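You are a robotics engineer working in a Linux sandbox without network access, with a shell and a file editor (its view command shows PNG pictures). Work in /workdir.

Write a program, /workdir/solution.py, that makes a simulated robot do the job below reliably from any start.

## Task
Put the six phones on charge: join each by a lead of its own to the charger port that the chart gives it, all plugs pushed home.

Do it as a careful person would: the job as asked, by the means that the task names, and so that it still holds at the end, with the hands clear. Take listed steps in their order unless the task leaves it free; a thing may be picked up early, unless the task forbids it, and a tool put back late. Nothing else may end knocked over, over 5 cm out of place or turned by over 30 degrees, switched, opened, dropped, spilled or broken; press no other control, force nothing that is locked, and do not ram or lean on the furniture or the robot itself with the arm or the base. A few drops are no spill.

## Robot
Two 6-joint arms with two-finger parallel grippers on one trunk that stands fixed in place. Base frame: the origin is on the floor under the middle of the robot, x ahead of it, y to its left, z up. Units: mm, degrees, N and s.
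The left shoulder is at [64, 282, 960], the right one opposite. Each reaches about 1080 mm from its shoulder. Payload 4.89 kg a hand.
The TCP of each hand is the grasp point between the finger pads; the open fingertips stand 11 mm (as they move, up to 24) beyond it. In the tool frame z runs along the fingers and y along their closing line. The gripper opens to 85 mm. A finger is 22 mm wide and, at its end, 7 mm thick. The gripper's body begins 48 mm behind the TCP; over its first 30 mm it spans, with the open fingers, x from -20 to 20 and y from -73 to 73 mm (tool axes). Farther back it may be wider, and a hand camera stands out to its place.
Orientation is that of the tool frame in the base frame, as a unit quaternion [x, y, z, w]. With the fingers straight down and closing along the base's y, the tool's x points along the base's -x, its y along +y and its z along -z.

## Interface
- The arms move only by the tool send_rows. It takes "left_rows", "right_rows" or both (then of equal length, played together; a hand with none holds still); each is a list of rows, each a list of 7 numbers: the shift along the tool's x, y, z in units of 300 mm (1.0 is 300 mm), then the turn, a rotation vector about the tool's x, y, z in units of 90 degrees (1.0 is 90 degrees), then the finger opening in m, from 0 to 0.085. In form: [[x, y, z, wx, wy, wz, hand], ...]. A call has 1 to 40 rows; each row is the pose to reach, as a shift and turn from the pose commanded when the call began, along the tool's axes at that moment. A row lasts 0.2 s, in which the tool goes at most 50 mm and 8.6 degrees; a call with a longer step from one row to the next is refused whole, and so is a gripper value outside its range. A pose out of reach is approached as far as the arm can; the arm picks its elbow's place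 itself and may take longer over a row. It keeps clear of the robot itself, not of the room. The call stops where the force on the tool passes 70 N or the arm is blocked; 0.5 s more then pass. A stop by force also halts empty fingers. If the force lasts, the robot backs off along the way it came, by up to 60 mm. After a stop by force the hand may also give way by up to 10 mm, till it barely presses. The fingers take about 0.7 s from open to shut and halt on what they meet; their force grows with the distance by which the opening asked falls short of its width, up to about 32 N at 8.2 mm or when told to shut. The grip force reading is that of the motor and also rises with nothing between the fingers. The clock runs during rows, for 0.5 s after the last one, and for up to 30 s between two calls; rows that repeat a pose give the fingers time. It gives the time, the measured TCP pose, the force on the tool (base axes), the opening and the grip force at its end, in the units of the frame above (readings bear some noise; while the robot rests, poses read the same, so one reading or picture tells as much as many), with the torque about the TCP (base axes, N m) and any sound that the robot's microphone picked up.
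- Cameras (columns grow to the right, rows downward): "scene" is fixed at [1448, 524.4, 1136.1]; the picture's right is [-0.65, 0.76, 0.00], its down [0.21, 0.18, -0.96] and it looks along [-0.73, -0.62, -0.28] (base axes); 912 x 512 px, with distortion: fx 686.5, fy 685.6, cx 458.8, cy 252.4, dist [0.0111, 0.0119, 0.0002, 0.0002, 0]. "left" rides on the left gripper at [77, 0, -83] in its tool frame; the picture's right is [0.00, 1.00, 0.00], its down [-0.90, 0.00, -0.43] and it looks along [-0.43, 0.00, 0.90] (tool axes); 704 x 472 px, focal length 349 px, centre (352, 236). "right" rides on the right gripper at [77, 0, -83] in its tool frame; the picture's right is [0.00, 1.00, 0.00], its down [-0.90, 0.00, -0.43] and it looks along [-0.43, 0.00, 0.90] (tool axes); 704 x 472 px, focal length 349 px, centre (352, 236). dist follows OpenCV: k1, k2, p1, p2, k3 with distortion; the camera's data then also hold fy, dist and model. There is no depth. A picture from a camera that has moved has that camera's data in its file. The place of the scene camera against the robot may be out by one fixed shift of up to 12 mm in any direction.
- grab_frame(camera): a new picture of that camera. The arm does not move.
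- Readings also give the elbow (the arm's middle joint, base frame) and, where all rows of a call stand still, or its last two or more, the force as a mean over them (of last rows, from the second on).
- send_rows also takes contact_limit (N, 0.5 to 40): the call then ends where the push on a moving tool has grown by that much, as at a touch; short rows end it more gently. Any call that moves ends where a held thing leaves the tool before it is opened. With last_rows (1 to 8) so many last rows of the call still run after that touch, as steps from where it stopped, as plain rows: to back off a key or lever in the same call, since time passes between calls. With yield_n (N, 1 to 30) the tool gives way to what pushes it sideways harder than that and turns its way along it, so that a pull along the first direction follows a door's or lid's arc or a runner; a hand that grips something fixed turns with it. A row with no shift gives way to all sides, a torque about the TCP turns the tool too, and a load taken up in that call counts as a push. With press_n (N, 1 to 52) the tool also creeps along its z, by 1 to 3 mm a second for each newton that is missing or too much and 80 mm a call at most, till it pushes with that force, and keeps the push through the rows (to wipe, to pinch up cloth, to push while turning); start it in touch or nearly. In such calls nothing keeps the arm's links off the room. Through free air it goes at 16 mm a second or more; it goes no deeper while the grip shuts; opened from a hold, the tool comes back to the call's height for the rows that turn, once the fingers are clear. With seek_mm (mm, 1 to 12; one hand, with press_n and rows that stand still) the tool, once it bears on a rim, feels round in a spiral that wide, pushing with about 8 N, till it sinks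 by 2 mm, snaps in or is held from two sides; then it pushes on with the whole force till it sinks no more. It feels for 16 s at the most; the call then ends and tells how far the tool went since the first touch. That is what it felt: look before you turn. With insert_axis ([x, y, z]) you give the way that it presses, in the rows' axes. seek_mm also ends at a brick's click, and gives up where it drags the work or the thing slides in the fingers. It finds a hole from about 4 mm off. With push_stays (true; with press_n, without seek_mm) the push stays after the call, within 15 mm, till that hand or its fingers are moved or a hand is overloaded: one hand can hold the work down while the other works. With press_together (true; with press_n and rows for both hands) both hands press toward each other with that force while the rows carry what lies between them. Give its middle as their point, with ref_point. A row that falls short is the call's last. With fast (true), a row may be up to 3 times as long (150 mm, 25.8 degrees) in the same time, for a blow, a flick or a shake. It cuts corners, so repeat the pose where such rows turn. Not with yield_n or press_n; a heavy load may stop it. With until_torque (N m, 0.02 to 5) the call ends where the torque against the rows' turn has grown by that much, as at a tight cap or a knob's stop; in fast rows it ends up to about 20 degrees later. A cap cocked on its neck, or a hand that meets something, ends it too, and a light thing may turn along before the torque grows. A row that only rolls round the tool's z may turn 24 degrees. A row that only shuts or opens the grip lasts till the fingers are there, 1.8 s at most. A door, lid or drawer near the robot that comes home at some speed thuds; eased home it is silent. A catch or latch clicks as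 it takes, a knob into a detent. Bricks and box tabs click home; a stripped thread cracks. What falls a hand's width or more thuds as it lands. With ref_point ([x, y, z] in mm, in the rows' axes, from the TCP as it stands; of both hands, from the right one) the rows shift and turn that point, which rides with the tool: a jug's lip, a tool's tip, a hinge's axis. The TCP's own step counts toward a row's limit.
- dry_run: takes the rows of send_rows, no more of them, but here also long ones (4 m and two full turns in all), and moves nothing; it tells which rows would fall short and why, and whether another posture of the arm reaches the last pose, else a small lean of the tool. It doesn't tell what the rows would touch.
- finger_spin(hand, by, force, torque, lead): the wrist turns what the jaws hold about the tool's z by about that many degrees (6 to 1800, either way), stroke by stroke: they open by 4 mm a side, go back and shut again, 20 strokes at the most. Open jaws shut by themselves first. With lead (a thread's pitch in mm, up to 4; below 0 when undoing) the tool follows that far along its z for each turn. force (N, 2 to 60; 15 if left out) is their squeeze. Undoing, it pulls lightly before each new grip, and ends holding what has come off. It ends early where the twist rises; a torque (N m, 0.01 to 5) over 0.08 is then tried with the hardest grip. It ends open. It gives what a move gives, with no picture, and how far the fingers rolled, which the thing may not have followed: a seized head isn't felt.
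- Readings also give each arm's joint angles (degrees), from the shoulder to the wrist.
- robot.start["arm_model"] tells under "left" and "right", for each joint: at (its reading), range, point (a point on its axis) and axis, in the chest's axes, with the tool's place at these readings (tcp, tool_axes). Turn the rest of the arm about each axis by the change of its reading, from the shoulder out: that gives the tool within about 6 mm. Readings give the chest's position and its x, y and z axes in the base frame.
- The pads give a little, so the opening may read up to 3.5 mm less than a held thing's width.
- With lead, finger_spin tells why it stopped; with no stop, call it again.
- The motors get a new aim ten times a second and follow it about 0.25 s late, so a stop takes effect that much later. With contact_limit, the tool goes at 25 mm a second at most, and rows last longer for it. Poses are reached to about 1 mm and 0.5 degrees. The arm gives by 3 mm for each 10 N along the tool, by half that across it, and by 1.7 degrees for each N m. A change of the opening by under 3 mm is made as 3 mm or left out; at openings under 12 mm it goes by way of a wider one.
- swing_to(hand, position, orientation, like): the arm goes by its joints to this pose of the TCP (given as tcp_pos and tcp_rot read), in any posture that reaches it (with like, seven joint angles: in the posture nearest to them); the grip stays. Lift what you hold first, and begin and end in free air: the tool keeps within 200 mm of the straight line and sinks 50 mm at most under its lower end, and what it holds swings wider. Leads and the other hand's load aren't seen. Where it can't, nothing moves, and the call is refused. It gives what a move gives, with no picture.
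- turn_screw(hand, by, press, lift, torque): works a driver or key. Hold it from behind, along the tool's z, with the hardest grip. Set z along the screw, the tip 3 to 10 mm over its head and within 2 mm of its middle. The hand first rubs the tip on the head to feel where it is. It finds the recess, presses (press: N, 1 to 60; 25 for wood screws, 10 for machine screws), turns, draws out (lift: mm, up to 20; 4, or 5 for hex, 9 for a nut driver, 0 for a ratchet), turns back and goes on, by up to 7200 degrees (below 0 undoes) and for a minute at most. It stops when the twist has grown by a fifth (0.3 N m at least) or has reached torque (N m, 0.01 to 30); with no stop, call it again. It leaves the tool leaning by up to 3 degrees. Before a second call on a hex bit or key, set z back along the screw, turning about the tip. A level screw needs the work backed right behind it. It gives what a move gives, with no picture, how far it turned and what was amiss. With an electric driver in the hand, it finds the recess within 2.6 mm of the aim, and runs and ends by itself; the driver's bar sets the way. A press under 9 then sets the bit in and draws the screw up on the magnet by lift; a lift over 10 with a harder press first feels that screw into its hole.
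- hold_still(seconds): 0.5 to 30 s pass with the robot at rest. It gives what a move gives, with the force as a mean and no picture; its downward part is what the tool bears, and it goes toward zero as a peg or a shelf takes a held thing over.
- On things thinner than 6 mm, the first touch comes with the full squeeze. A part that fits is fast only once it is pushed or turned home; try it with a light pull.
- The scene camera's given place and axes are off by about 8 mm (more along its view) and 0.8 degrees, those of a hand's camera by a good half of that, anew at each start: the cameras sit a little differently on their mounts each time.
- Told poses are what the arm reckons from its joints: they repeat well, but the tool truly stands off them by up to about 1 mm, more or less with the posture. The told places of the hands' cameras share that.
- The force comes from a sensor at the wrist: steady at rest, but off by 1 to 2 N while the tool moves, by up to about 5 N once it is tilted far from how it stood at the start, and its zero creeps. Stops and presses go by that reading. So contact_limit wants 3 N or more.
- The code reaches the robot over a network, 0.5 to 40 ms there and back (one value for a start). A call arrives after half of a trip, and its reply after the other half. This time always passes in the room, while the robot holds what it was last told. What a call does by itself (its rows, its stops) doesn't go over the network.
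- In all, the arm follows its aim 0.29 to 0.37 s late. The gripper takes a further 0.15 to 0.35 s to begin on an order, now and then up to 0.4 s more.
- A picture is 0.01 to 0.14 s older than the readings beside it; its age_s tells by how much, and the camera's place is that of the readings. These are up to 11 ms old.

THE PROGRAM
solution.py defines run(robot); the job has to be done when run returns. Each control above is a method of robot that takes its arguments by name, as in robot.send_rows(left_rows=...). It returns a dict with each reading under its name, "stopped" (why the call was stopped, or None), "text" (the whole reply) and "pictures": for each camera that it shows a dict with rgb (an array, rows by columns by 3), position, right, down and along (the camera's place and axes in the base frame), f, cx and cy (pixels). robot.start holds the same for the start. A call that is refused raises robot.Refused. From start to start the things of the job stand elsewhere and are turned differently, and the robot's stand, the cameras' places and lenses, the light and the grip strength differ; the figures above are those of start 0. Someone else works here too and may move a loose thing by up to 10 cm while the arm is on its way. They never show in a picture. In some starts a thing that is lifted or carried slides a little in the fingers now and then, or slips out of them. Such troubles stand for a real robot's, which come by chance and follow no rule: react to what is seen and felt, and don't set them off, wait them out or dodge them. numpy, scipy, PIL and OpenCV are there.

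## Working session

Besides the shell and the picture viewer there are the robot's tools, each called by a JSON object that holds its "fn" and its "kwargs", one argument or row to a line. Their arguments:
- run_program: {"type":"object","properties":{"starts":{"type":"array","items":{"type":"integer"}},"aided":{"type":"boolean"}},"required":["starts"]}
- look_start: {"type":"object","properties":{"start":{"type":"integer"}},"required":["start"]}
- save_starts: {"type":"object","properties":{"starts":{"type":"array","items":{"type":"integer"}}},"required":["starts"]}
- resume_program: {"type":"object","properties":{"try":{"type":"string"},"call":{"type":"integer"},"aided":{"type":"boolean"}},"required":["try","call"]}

Start 0 reads:
clock: 0.0
left_tcp_pos: [654.4, 302.0, 999.9]
left_tcp_rot: [0.0, 1.0, 0.0, 0.0]
left_force: [0.0, 0.0, 0.0]
left_ft_torque: [0.0, 0.0, 0.0]
left_finger_gap: 85.1
left_grasp_force: 0.1
left_joint angles: [-1.5, 16.4, 0.0, 92.3, 108.7, 90.0, -1.6]
left_elbow: [180.0, 416.0, 1367.9]
right_tcp_pos: [666.2, -222.9, 1047.5]
right_tcp_rot: [0.0, 1.0, -0.001, 0.001]
right_force: [0.0, 0.0, 0.0]
right_ft_torque: [0.0, 0.0, 0.0]
right_finger_gap: 85.1
right_grasp_force: 0.0
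right_joint angles: [5.9, 18.9, 0.0, 81.7, 100.7, 90.1, 5.9]
right_elbow: [196.0, -399.0, 1361.9]
chest position: [-0.1, -0.1, 959.9]
chest axes: [[1.0, 0.0, 0.0], [0.0, 1.0, 0.0], [0.0, 0.0, 1.0]]
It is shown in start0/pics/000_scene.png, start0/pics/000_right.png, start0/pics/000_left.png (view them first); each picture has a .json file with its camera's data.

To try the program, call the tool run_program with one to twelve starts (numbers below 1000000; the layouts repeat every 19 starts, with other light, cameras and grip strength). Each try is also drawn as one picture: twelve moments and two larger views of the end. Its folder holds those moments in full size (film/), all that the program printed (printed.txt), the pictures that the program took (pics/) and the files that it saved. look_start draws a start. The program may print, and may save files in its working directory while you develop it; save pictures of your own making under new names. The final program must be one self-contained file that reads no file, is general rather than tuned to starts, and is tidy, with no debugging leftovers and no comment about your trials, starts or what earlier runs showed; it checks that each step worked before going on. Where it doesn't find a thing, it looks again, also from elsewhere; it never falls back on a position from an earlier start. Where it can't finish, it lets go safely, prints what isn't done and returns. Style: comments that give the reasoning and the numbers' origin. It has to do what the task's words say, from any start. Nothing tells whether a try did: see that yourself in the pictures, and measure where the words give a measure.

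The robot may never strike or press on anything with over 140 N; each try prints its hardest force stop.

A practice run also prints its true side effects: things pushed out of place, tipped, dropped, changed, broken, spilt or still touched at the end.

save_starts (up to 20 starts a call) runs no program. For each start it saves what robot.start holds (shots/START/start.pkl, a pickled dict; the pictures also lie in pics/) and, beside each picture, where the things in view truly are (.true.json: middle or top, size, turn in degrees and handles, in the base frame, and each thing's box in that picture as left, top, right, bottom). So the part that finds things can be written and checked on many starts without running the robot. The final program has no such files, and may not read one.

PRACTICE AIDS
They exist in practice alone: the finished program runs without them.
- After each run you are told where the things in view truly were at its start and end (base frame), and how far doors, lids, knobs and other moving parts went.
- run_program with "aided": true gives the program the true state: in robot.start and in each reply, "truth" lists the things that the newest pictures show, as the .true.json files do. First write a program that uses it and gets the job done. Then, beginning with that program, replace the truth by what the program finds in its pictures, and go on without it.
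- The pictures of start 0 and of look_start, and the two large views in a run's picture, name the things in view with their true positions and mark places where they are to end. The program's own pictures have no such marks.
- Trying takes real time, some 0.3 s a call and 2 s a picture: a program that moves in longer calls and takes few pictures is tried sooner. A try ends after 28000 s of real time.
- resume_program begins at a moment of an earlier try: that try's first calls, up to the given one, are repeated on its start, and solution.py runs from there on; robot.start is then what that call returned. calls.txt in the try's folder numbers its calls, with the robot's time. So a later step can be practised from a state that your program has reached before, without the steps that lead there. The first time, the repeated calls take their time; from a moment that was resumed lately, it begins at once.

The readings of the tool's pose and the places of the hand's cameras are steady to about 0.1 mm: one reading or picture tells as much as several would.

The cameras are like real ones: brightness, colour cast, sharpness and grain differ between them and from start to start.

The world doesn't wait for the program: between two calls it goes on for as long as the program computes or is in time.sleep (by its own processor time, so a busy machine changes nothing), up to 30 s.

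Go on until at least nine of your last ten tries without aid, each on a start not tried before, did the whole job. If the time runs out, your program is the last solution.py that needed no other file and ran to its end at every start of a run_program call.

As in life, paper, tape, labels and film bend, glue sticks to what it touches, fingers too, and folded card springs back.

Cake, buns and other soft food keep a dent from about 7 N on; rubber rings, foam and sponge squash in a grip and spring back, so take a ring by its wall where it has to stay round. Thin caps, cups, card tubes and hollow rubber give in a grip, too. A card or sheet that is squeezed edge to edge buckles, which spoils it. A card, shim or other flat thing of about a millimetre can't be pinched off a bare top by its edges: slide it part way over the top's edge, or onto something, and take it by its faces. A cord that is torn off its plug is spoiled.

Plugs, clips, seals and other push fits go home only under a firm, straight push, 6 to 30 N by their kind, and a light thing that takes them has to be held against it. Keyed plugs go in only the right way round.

```bash
cd /workdir && ls -laR . | head -50 && cat start0/pics/*.json && nproc && free -g && python3 --version && pip list 2>/dev/null | head -50
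```

```text
.:
total 16
drwxr-xr-x  4 agent agent 4096 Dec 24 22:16 .
drwxr-xr-x 22 root  root  4096 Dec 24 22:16 ..
drwxr-xr-x  2 agent agent 4096 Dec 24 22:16 pics
drwxr-xr-x  3 agent agent 4096 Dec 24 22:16 start0

./pics:
total 8
drwxr-xr-x 2 agent agent 4096 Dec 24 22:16 .
drwxr-xr-x 4 agent agent 4096 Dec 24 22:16 ..

./start0:
total 12
drwxr-xr-x 3 agent agent 4096 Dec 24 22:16 .
drwxr-xr-x 4 agent agent 4096 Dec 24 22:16 ..
drwxr-xr-x 2 agent agent 4096 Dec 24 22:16 pics

./start0/pics:
total 1520
drwxr-xr-x 2 agent agent   4096 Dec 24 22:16 .
drwxr-xr-x 3 agent agent   4096 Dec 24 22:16 ..
-rw-r--r-- 1 agent agent    192 Jan  1  1970 000_left.json
-rw-r--r-- 1 agent agent 387001 Jan  1  1970 000_left.png
-rw-r--r-- 1 agent agent    193 Jan  1  1970 000_right.json
-rw-r--r-- 1 agent agent 446219 Jan  1  1970 000_right.png
-rw-r--r-- 1 agent agent    274 Jan  1  1970 000_scene.json
-rw-r--r-- 1 agent agent 696852 Jan  1  1970 000_scene.png
{"position": [577.4, 302.4, 1082.6], "right": [0.0013, 1.0, 0.0005], "down": [0.903, -0.0014, 0.4297], "along": [0.4297, -0.0002, -0.903], "f": 348.8, "cx": 352.0, "cy": 236.0, "age_s": 0.023}{"position": [588.5, -222.9, 1131.4], "right": [-0.0, 1.0, -0.0015], "down": [0.9021, 0.0008, 0.4316], "along": [0.4316, -0.0014, -0.9021], "f": 348.8, "cx": 352.0, "cy": 236.0, "age_s": 0.022}{"position": [1448.0, 524.4, 1136.1], "right": [-0.6456, 0.7637, 0.0], "down": [0.2114, 0.1787, -0.9609], "along": [-0.7339, -0.6203, -0.2769], "f": 686.5, "cx": 458.8, "cy": 252.4, "fy": 685.6, "dist": [0.0111, 0.0119, 0.0002, 0.0002, 0], "model": "radial", "age_s": 0.049}2
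               total        used        free      shared  buff/cache   available
Mem:               3           0           3           0           0           3
Swap:              0           0           0
Python 3.13.15
```

View /workdir/start0/pics/000_scene.png

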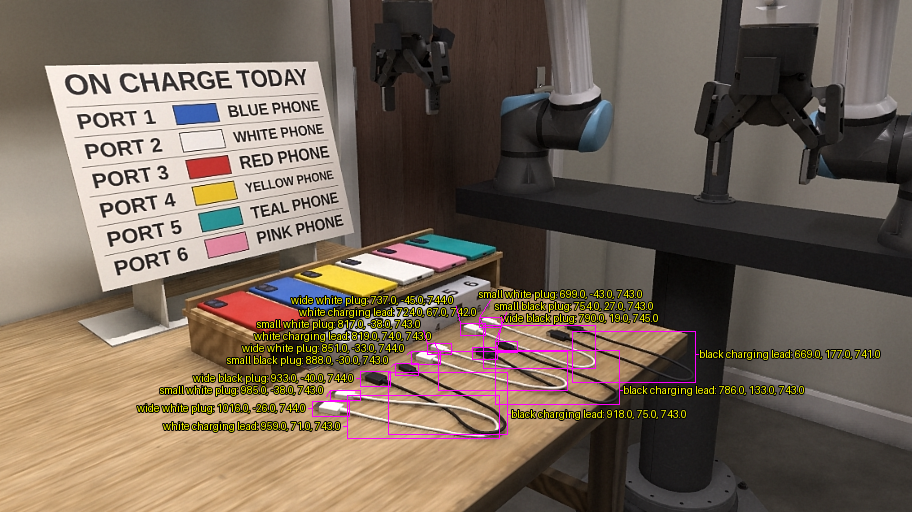

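View /workdir/start0/pics/000_right.png

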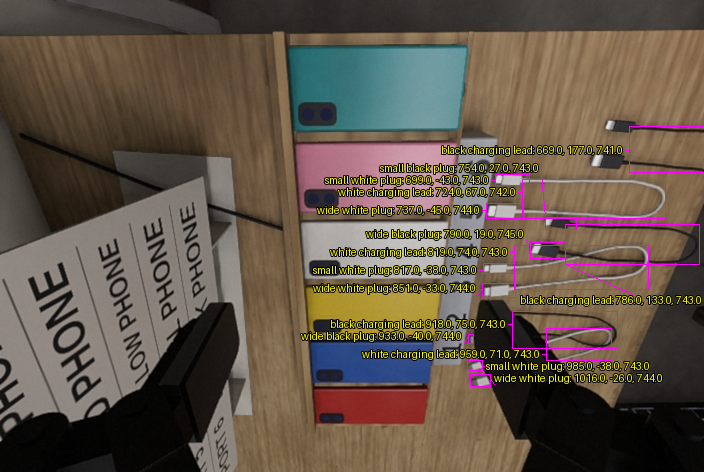

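View /workdir/start0/pics/000_left.png

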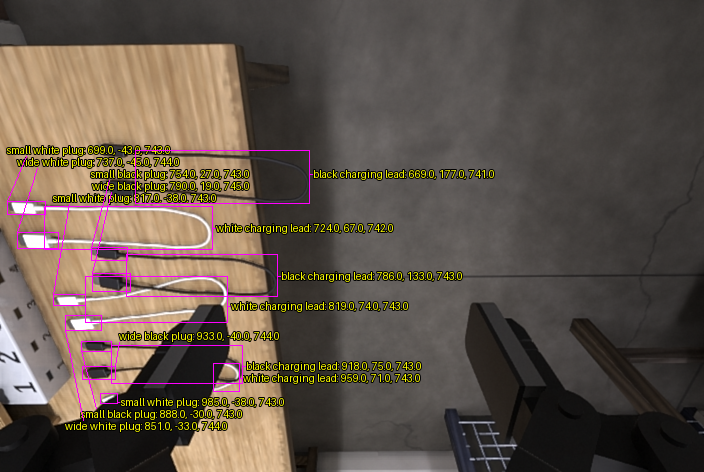

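{"fn": "save_starts", "kwargs": {
  "starts": [0,1,2,3,4,5,6,7,8,9,10,11,12,13,14,15,16,17,18]
}}

```text
shots/0: start.pkl, pics/000_scene.true.json, pics/000_right.true.json, pics/000_left.true.json
shots/1: start.pkl, pics/000_scene.true.json, pics/000_right.true.json, pics/000_left.true.json
shots/2: start.pkl, pics/000_scene.true.json, pics/000_right.true.json, pics/000_left.true.json
shots/3: start.pkl, pics/000_scene.true.json, pics/000_right.true.json, pics/000_left.true.json
shots/4: start.pkl, pics/000_scene.true.json, pics/000_right.true.json, pics/000_left.true.json
shots/5: start.pkl, pics/000_scene.true.json, pics/000_right.true.json, pics/000_left.true.json
shots/6: start.pkl, pics/000_scene.true.json, pics/000_right.true.json, pics/000_left.true.json
shots/7: start.pkl, pics/000_scene.true.json, pics/000_right.true.json, pics/000_left.true.json
shots/8: start.pkl, pics/000_scene.true.json, pics/000_right.true.json, pics/000_left.true.json
shots/9: start.pkl, pics/000_scene.true.json, pics/000_right.true.json, pics/000_left.true.json
shots/10: start.pkl, pics/000_scene.true.json, pics/000_right.true.json, pics/000_left.true.json
shots/11: start.pkl, pics/000_scene.true.json, pics/000_right.true.json, pics/000_left.true.json
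shots/12: start.pkl, pics/000_scene.true.json, pics/000_right.true.json, pics/000_left.true.json
shots/13: start.pkl, pics/000_scene.true.json, pics/000_right.true.json, pics/000_left.true.json
shots/14: start.pkl, pics/000_scene.true.json, pics/000_right.true.json, pics/000_left.true.json
shots/15: start.pkl, pics/000_scene.true.json, pics/000_right.true.json, pics/000_left.true.json
shots/16: start.pkl, pics/000_scene.true.json, pics/000_right.true.json, pics/000_left.true.json
shots/17: start.pkl, pics/000_scene.true.json, pics/000_right.true.json, pics/000_left.true.json
shots/18: start.pkl, pics/000_scene.true.json, pics/000_right.true.json, pics/000_left.true.json
```

```bash
cd /workdir && ls -R shots/0 && cat shots/0/pics/000_scene.true.json && python3 -c "
import pickle
s=pickle.load(open('shots/0/start.pkl','rb'))
for k,v in s.items():
    if k=='pictures':
        for c,p in v.items(): print(c,{a:(b if a!='rgb' else b.shape) for a,b in p.items()})
    else: print(k,repr(v))
"; python3 -c "
import cv2,numpy,scipy;print(cv2.__version__,numpy.__version__,scipy.__version__)
import importlib
for m in ['matplotlib','torch','sklearn','skimage','mujoco','numba']:
    try: importlib.import_module(m);print(m,'ok')
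    except Exception as e: print(m,'no')
"; which gcc g++ cc
```

```text
shots/0:
pics
start.pkl

shots/0/pics:
000_left.json
000_left.png
000_left.true.json
000_right.json
000_right.png
000_right.true.json
000_scene.json
000_scene.png
000_scene.true.json
{"time_s": 0.0, "things": [{"name": "white charging lead", "centre": [959.0, 71.0, 743.0], "corners": [[947.0, 146.0, 742.0], [922.0, 138.0, 743.0], [976.0, -18.0, 743.0], [1009.0, -4.0, 744.0]], "top_z": 745.0, "box": [347, 395, 499, 438]}, {"name": "wide white plug", "centre": [1016.0, -26.0, 744.0], "size": [16.0, 8.0, 33.0], "yaw": -160.0, "tilt": 90, "foot_top_z": [740.0, 748.0], "box": [312, 401, 349, 416]}, {"name": "small white plug", "centre": [985.0, -38.0, 743.0], "size": [12.0, 7.0, 28.0], "yaw": -156.0, "tilt": 90, "foot_top_z": [740.0, 747.0], "box": [330, 390, 360, 400]}, {"name": "black charging lead", "centre": [918.0, 75.0, 743.0], "corners": [[918.0, 148.0, 744.0], [889.0, -8.0, 743.0], [931.0, -17.0, 744.0], [947.0, 147.0, 745.0]], "top_z": 745.0, "box": [388, 372, 507, 434]}, {"name": "wide black plug", "centre": [933.0, -40.0, 744.0], "size": [16.0, 8.0, 33.0], "yaw": -174.0, "tilt": 90, "foot_top_z": [740.0, 748.0], "box": [360, 371, 390, 386]}, {"name": "small black plug", "centre": [888.0, -30.0, 743.0], "size": [12.0, 7.0, 28.0], "yaw": 176.0, "tilt": 90, "foot_top_z": [740.0, 747.0], "box": [395, 363, 418, 375]}, {"name": "white charging lead", "centre": [819.0, 74.0, 743.0], "corners": [[820.0, 150.0, 746.0], [791.0, 144.0, 743.0], [816.0, -17.0, 743.0], [848.0, -9.0, 744.0]], "top_z": 746.0, "box": [438, 351, 567, 390]}, {"name": "wide white plug", "centre": [851.0, -33.0, 744.0], "size": [16.0, 8.0, 33.0], "yaw": -174.0, "tilt": 90, "foot_top_z": [740.0, 748.0], "box": [411, 351, 440, 364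]}, {"name": "small white plug", "centre": [817.0, -38.0, 743.0], "size": [12.0, 7.0, 28.0], "yaw": -178.0, "tilt": 90, "foot_top_z": [740.0, 747.0], "box": [427, 343, 451, 354]}, {"name": "black charging lead", "centre": [786.0, 133.0, 743.0], "corners": [[781.0, 209.0, 743.0], [757.0, 48.0, 743.0], [794.0, 42.0, 746.0], [807.0, 207.0, 742.0]], "top_z": 746.0, "box": [495, 350, 619, 404]}, {"name": "wide black plug", "centre": [790.0, 19.0, 745.0], "size": [16.0, 8.0, 33.0], "yaw": 170.0, "tilt": 86, "foot_top_z": [739.0, 750.0], "box": [472, 347, 497, 359]}, {"name": "small black plug", "centre": [754.0, 27.0, 743.0], "size": [12.0, 7.0, 28.0], "yaw": 171.0, "tilt": 90, "foot_top_z": [740.0, 747.0], "box": [495, 341, 517, 352]}, {"name": "white charging lead", "centre": [724.0, 67.0, 742.0], "corners": [[717.0, 144.0, 742.0], [700.0, -22.0, 743.0], [738.0, -21.0, 744.0], [744.0, 141.0, 742.0]], "top_z": 744.0, "box": [483, 325, 595, 368]}, {"name": "wide white plug", "centre": [737.0, -45.0, 744.0], "size": [16.0, 8.0, 33.0], "yaw": 177.0, "tilt": 90, "foot_top_z": [740.0, 748.0], "box": [460, 323, 485, 335]}, {"name": "small white plug", "centre": [699.0, -43.0, 743.0], "size": [12.0, 7.0, 28.0], "yaw": 177.0, "tilt": 90, "foot_top_z": [740.0, 747.0], "box": [479, 317, 501, 327]}, {"name": "black charging lead", "centre": [669.0, 177.0, 741.0], "corners": [[666.0, 254.0, 738.0], [643.0, 89.0, 743.0], [681.0, 88.0, 744.0], [692.0, 250.0, 739.0]], "top_z": 744.0, "box": [572, 331, 695, 382]}]}stopped None
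text 'clock: 0.0\nleft_tcp_pos: [654.4, 302.0, 999.9]\nleft_tcp_rot: [0.0, 1.0, 0.0, 0.0]\nleft_force: [0.0, 0.0, 0.0]\nleft_ft_torque: [0.0, 0.0, 0.0]\nleft_finger_gap: 85.1\nleft_grasp_force: 0.1\nleft_joint angles: [-1.5, 16.4, 0.0, 92.3, 108.7, 90.0, -1.6]\nleft_elbow: [180.0, 416.0, 1367.9]\nright_tcp_pos: [666.2, -222.9, 1047.5]\nright_tcp_rot: [0.0, 1.0, -0.001, 0.001]\nright_force: [0.0, 0.0, 0.0]\nright_ft_torque: [0.0, 0.0, 0.0]\nright_finger_gap: 85.1\nright_grasp_force: 0.0\nright_joint angles: [5.9, 18.9, 0.0, 81.7, 100.7, 90.1, 5.9]\nright_elbow: [196.0, -399.0, 1361.9]\nchest position: [-0.1, -0.1, 959.9]\nchest axes: [[1.0, 0.0, 0.0], [0.0, 1.0, 0.0], [0.0, 0.0, 1.0]]'
clock 0.0
left_tcp_pos [654.4, 302.0, 999.9]
left_tcp_rot [0.0, 1.0, 0.0, 0.0]
left_force [0.0, 0.0, 0.0]
left_ft_torque [0.0, 0.0, 0.0]
left_finger_gap 85.1
left_grasp_force 0.1
left_joint angles [-1.5, 16.4, 0.0, 92.3, 108.7, 90.0, -1.6]
left_elbow [180.0, 416.0, 1367.9]
right_tcp_pos [666.2, -222.9, 1047.5]
right_tcp_rot [0.0, 1.0, -0.001, 0.001]
right_force [0.0, 0.0, 0.0]
right_ft_torque [0.0, 0.0, 0.0]
right_finger_gap 85.1
right_grasp_force 0.0
right_joint angles [5.9, 18.9, 0.0, 81.7, 100.7, 90.1, 5.9]
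right_elbow [196.0, -399.0, 1361.9]
chest position [-0.1, -0.1, 959.9]
chest axes [[1.0, 0.0, 0.0], [0.0, 1.0, 0.0], [0.0, 0.0, 1.0]]
scene {'position': array([1448. ,  524.4, 1136.1]), 'right': array([-0.6456,  0.7637,  0.    ]), 'down': array([ 0.2114,  0.1787, -0.9609]), 'along': array([-0.7339, -0.6203, -0.2769]), 'f': 686.5, 'cx': 458.8, 'cy': 252.4, 'fy': 685.6, 'dist': array([0.0111, 0.0119, 0.0002, 0.0002, 0.    ]), 'model': 'radial', 'age_s': 0.049, 'rgb': (512, 912, 3)}
right {'position': array([ 588.5, -222.9, 1131.4]), 'right': array([-0.    ,  1.    , -0.0015]), 'down': array([9.021e-01, 8.000e-04, 4.316e-01]), 'along': array([ 0.4316, -0.0014, -0.9021]), 'f': 348.8, 'cx': 352.0, 'cy': 236.0, 'age_s': 0.022, 'rgb': (472, 704, 3)}
left {'position': array([ 577.4,  302.4, 1082.6]), 'right': array([1.3e-03, 1.0e+00, 5.0e-04]), 'down': array([ 0.903 , -0.0014,  0.4297]), 'along': array([ 4.297e-01, -2.000e-04, -9.030e-01]), 'f': 348.8, 'cx': 352.0, 'cy': 236.0, 'age_s': 0.023, 'rgb': (472, 704, 3)}
arm_model {'left': {'at': [-1.53, 16.42, 0.0, 92.29, 108.66, 89.99, -1.56], 'range': [[-170.0, 170.0], [-95.0, 112.0], [0.0, 0.0], [2.0, 164.0], [-66.0, 273.0], [-170.0, 170.0], [-175.0, 175.0]], 'point': [[60.0, 420.0, 0.0], [63.7, 282.0, 0.0], [63.7, 282.0, 0.0], [180.3, 416.2, 407.7], [551.4, 426.2, 281.9], [554.8, 299.2, 281.9], [654.7, 301.9, 181.9]], 'axis': [[0.0, 0.0, -1.0], [-0.0268, 0.9996, 0.0], [0.0, 0.0, 0.0], [-0.0268, 0.9996, 0.0], [0.0268, -0.9996, 0.0], [0.9996, 0.0268, -0.0008], [0.0008, 0.0002, 1.0]], 'slides': [False, False, False, False, False, False, False], 'tcp': [654.6, 301.8, 39.8], 'tool_axes': [[-1.0, 0.0005, 0.0008], [0.0005, 1.0, -0.0002], [-0.0008, -0.0002, -1.0]]}, 'right': {'at': [5.92, 18.9, 0.0, 81.74, 100.7, 90.11, 5.88], 'range': [[-170.0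, 170.0], [-95.0, 112.0], [0.0, 0.0], [2.0, 164.0], [-66.0, 273.0], [-170.0, 170.0], [-175.0, 175.0]], 'point': [[60.0, -420.0, 0.0], [45.8, -282.7, 0.0], [45.8, -282.7, 0.0], [196.2, -398.8, 402.1], [579.4, -359.1, 329.7], [566.3, -232.8, 329.7], [665.9, -222.6, 229.7]], 'axis': [[0.0, 0.0, 1.0], [-0.1032, 0.9947, 0.0], [0.0, 0.0, 0.0], [-0.1032, 0.9947, 0.0], [0.1032, -0.9947, 0.0], [-0.9947, -0.1032, -0.001], [0.0012, -0.0018, -1.0]], 'slides': [False, False, False, False, False, False, False], 'tcp': [666.1, -222.9, 87.7], 'tool_axes': [[-1.0, -0.0007, -0.0012], [-0.0007, 1.0, -0.0018], [0.0012, -0.0018, -1.0]]}}
4.12.0 2.3.5 1.16.1
matplotlib no
torch no
sklearn no
skimage no
mujoco ok
numba nowhich: no gcc in (/usr/local/sbin:/usr/local/bin:/usr/sbin:/usr/bin:/sbin:/bin)
which: no g++ in (/usr/local/sbin:/usr/local/bin:/usr/sbin:/usr/bin:/sbin:/bin)
which: no cc in (/usr/local/sbin:/usr/local/bin:/usr/sbin:/usr/bin:/sbin:/bin)
```

```bash
cd /workdir && mkdir -p tmp && python3 -c "
import cv2,numpy as np
for part,rng in enumerate([range(1,7),range(7,13),range(13,19)]):
    ims=[cv2.imread(f'shots/{i}/pics/000_scene.png') for i in rng]
    print([im.shape for im in ims])
    ims=[cv2.resize(im,(912,512)) for im in ims]
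    for im,i in zip(ims,rng): cv2.putText(im,str(i),(10,30),0,1,(0,255,255),2)
    cv2.imwrite(f'tmp/scenes{part}.jpg',np.vstack([np.hstack(ims[k:k+2]) for k in (0,2,4)]))
"
```

```text
[(512, 912, 3), (512, 912, 3), (512, 912, 3), (512, 912, 3), (512, 912, 3), (512, 912, 3)]
[(512, 912, 3), (512, 912, 3), (512, 912, 3), (512, 912, 3), (512, 912, 3), (512, 912, 3)]
[(512, 912, 3), (512, 912, 3), (512, 912, 3), (512, 912, 3), (512, 912, 3), (512, 912, 3)]
```

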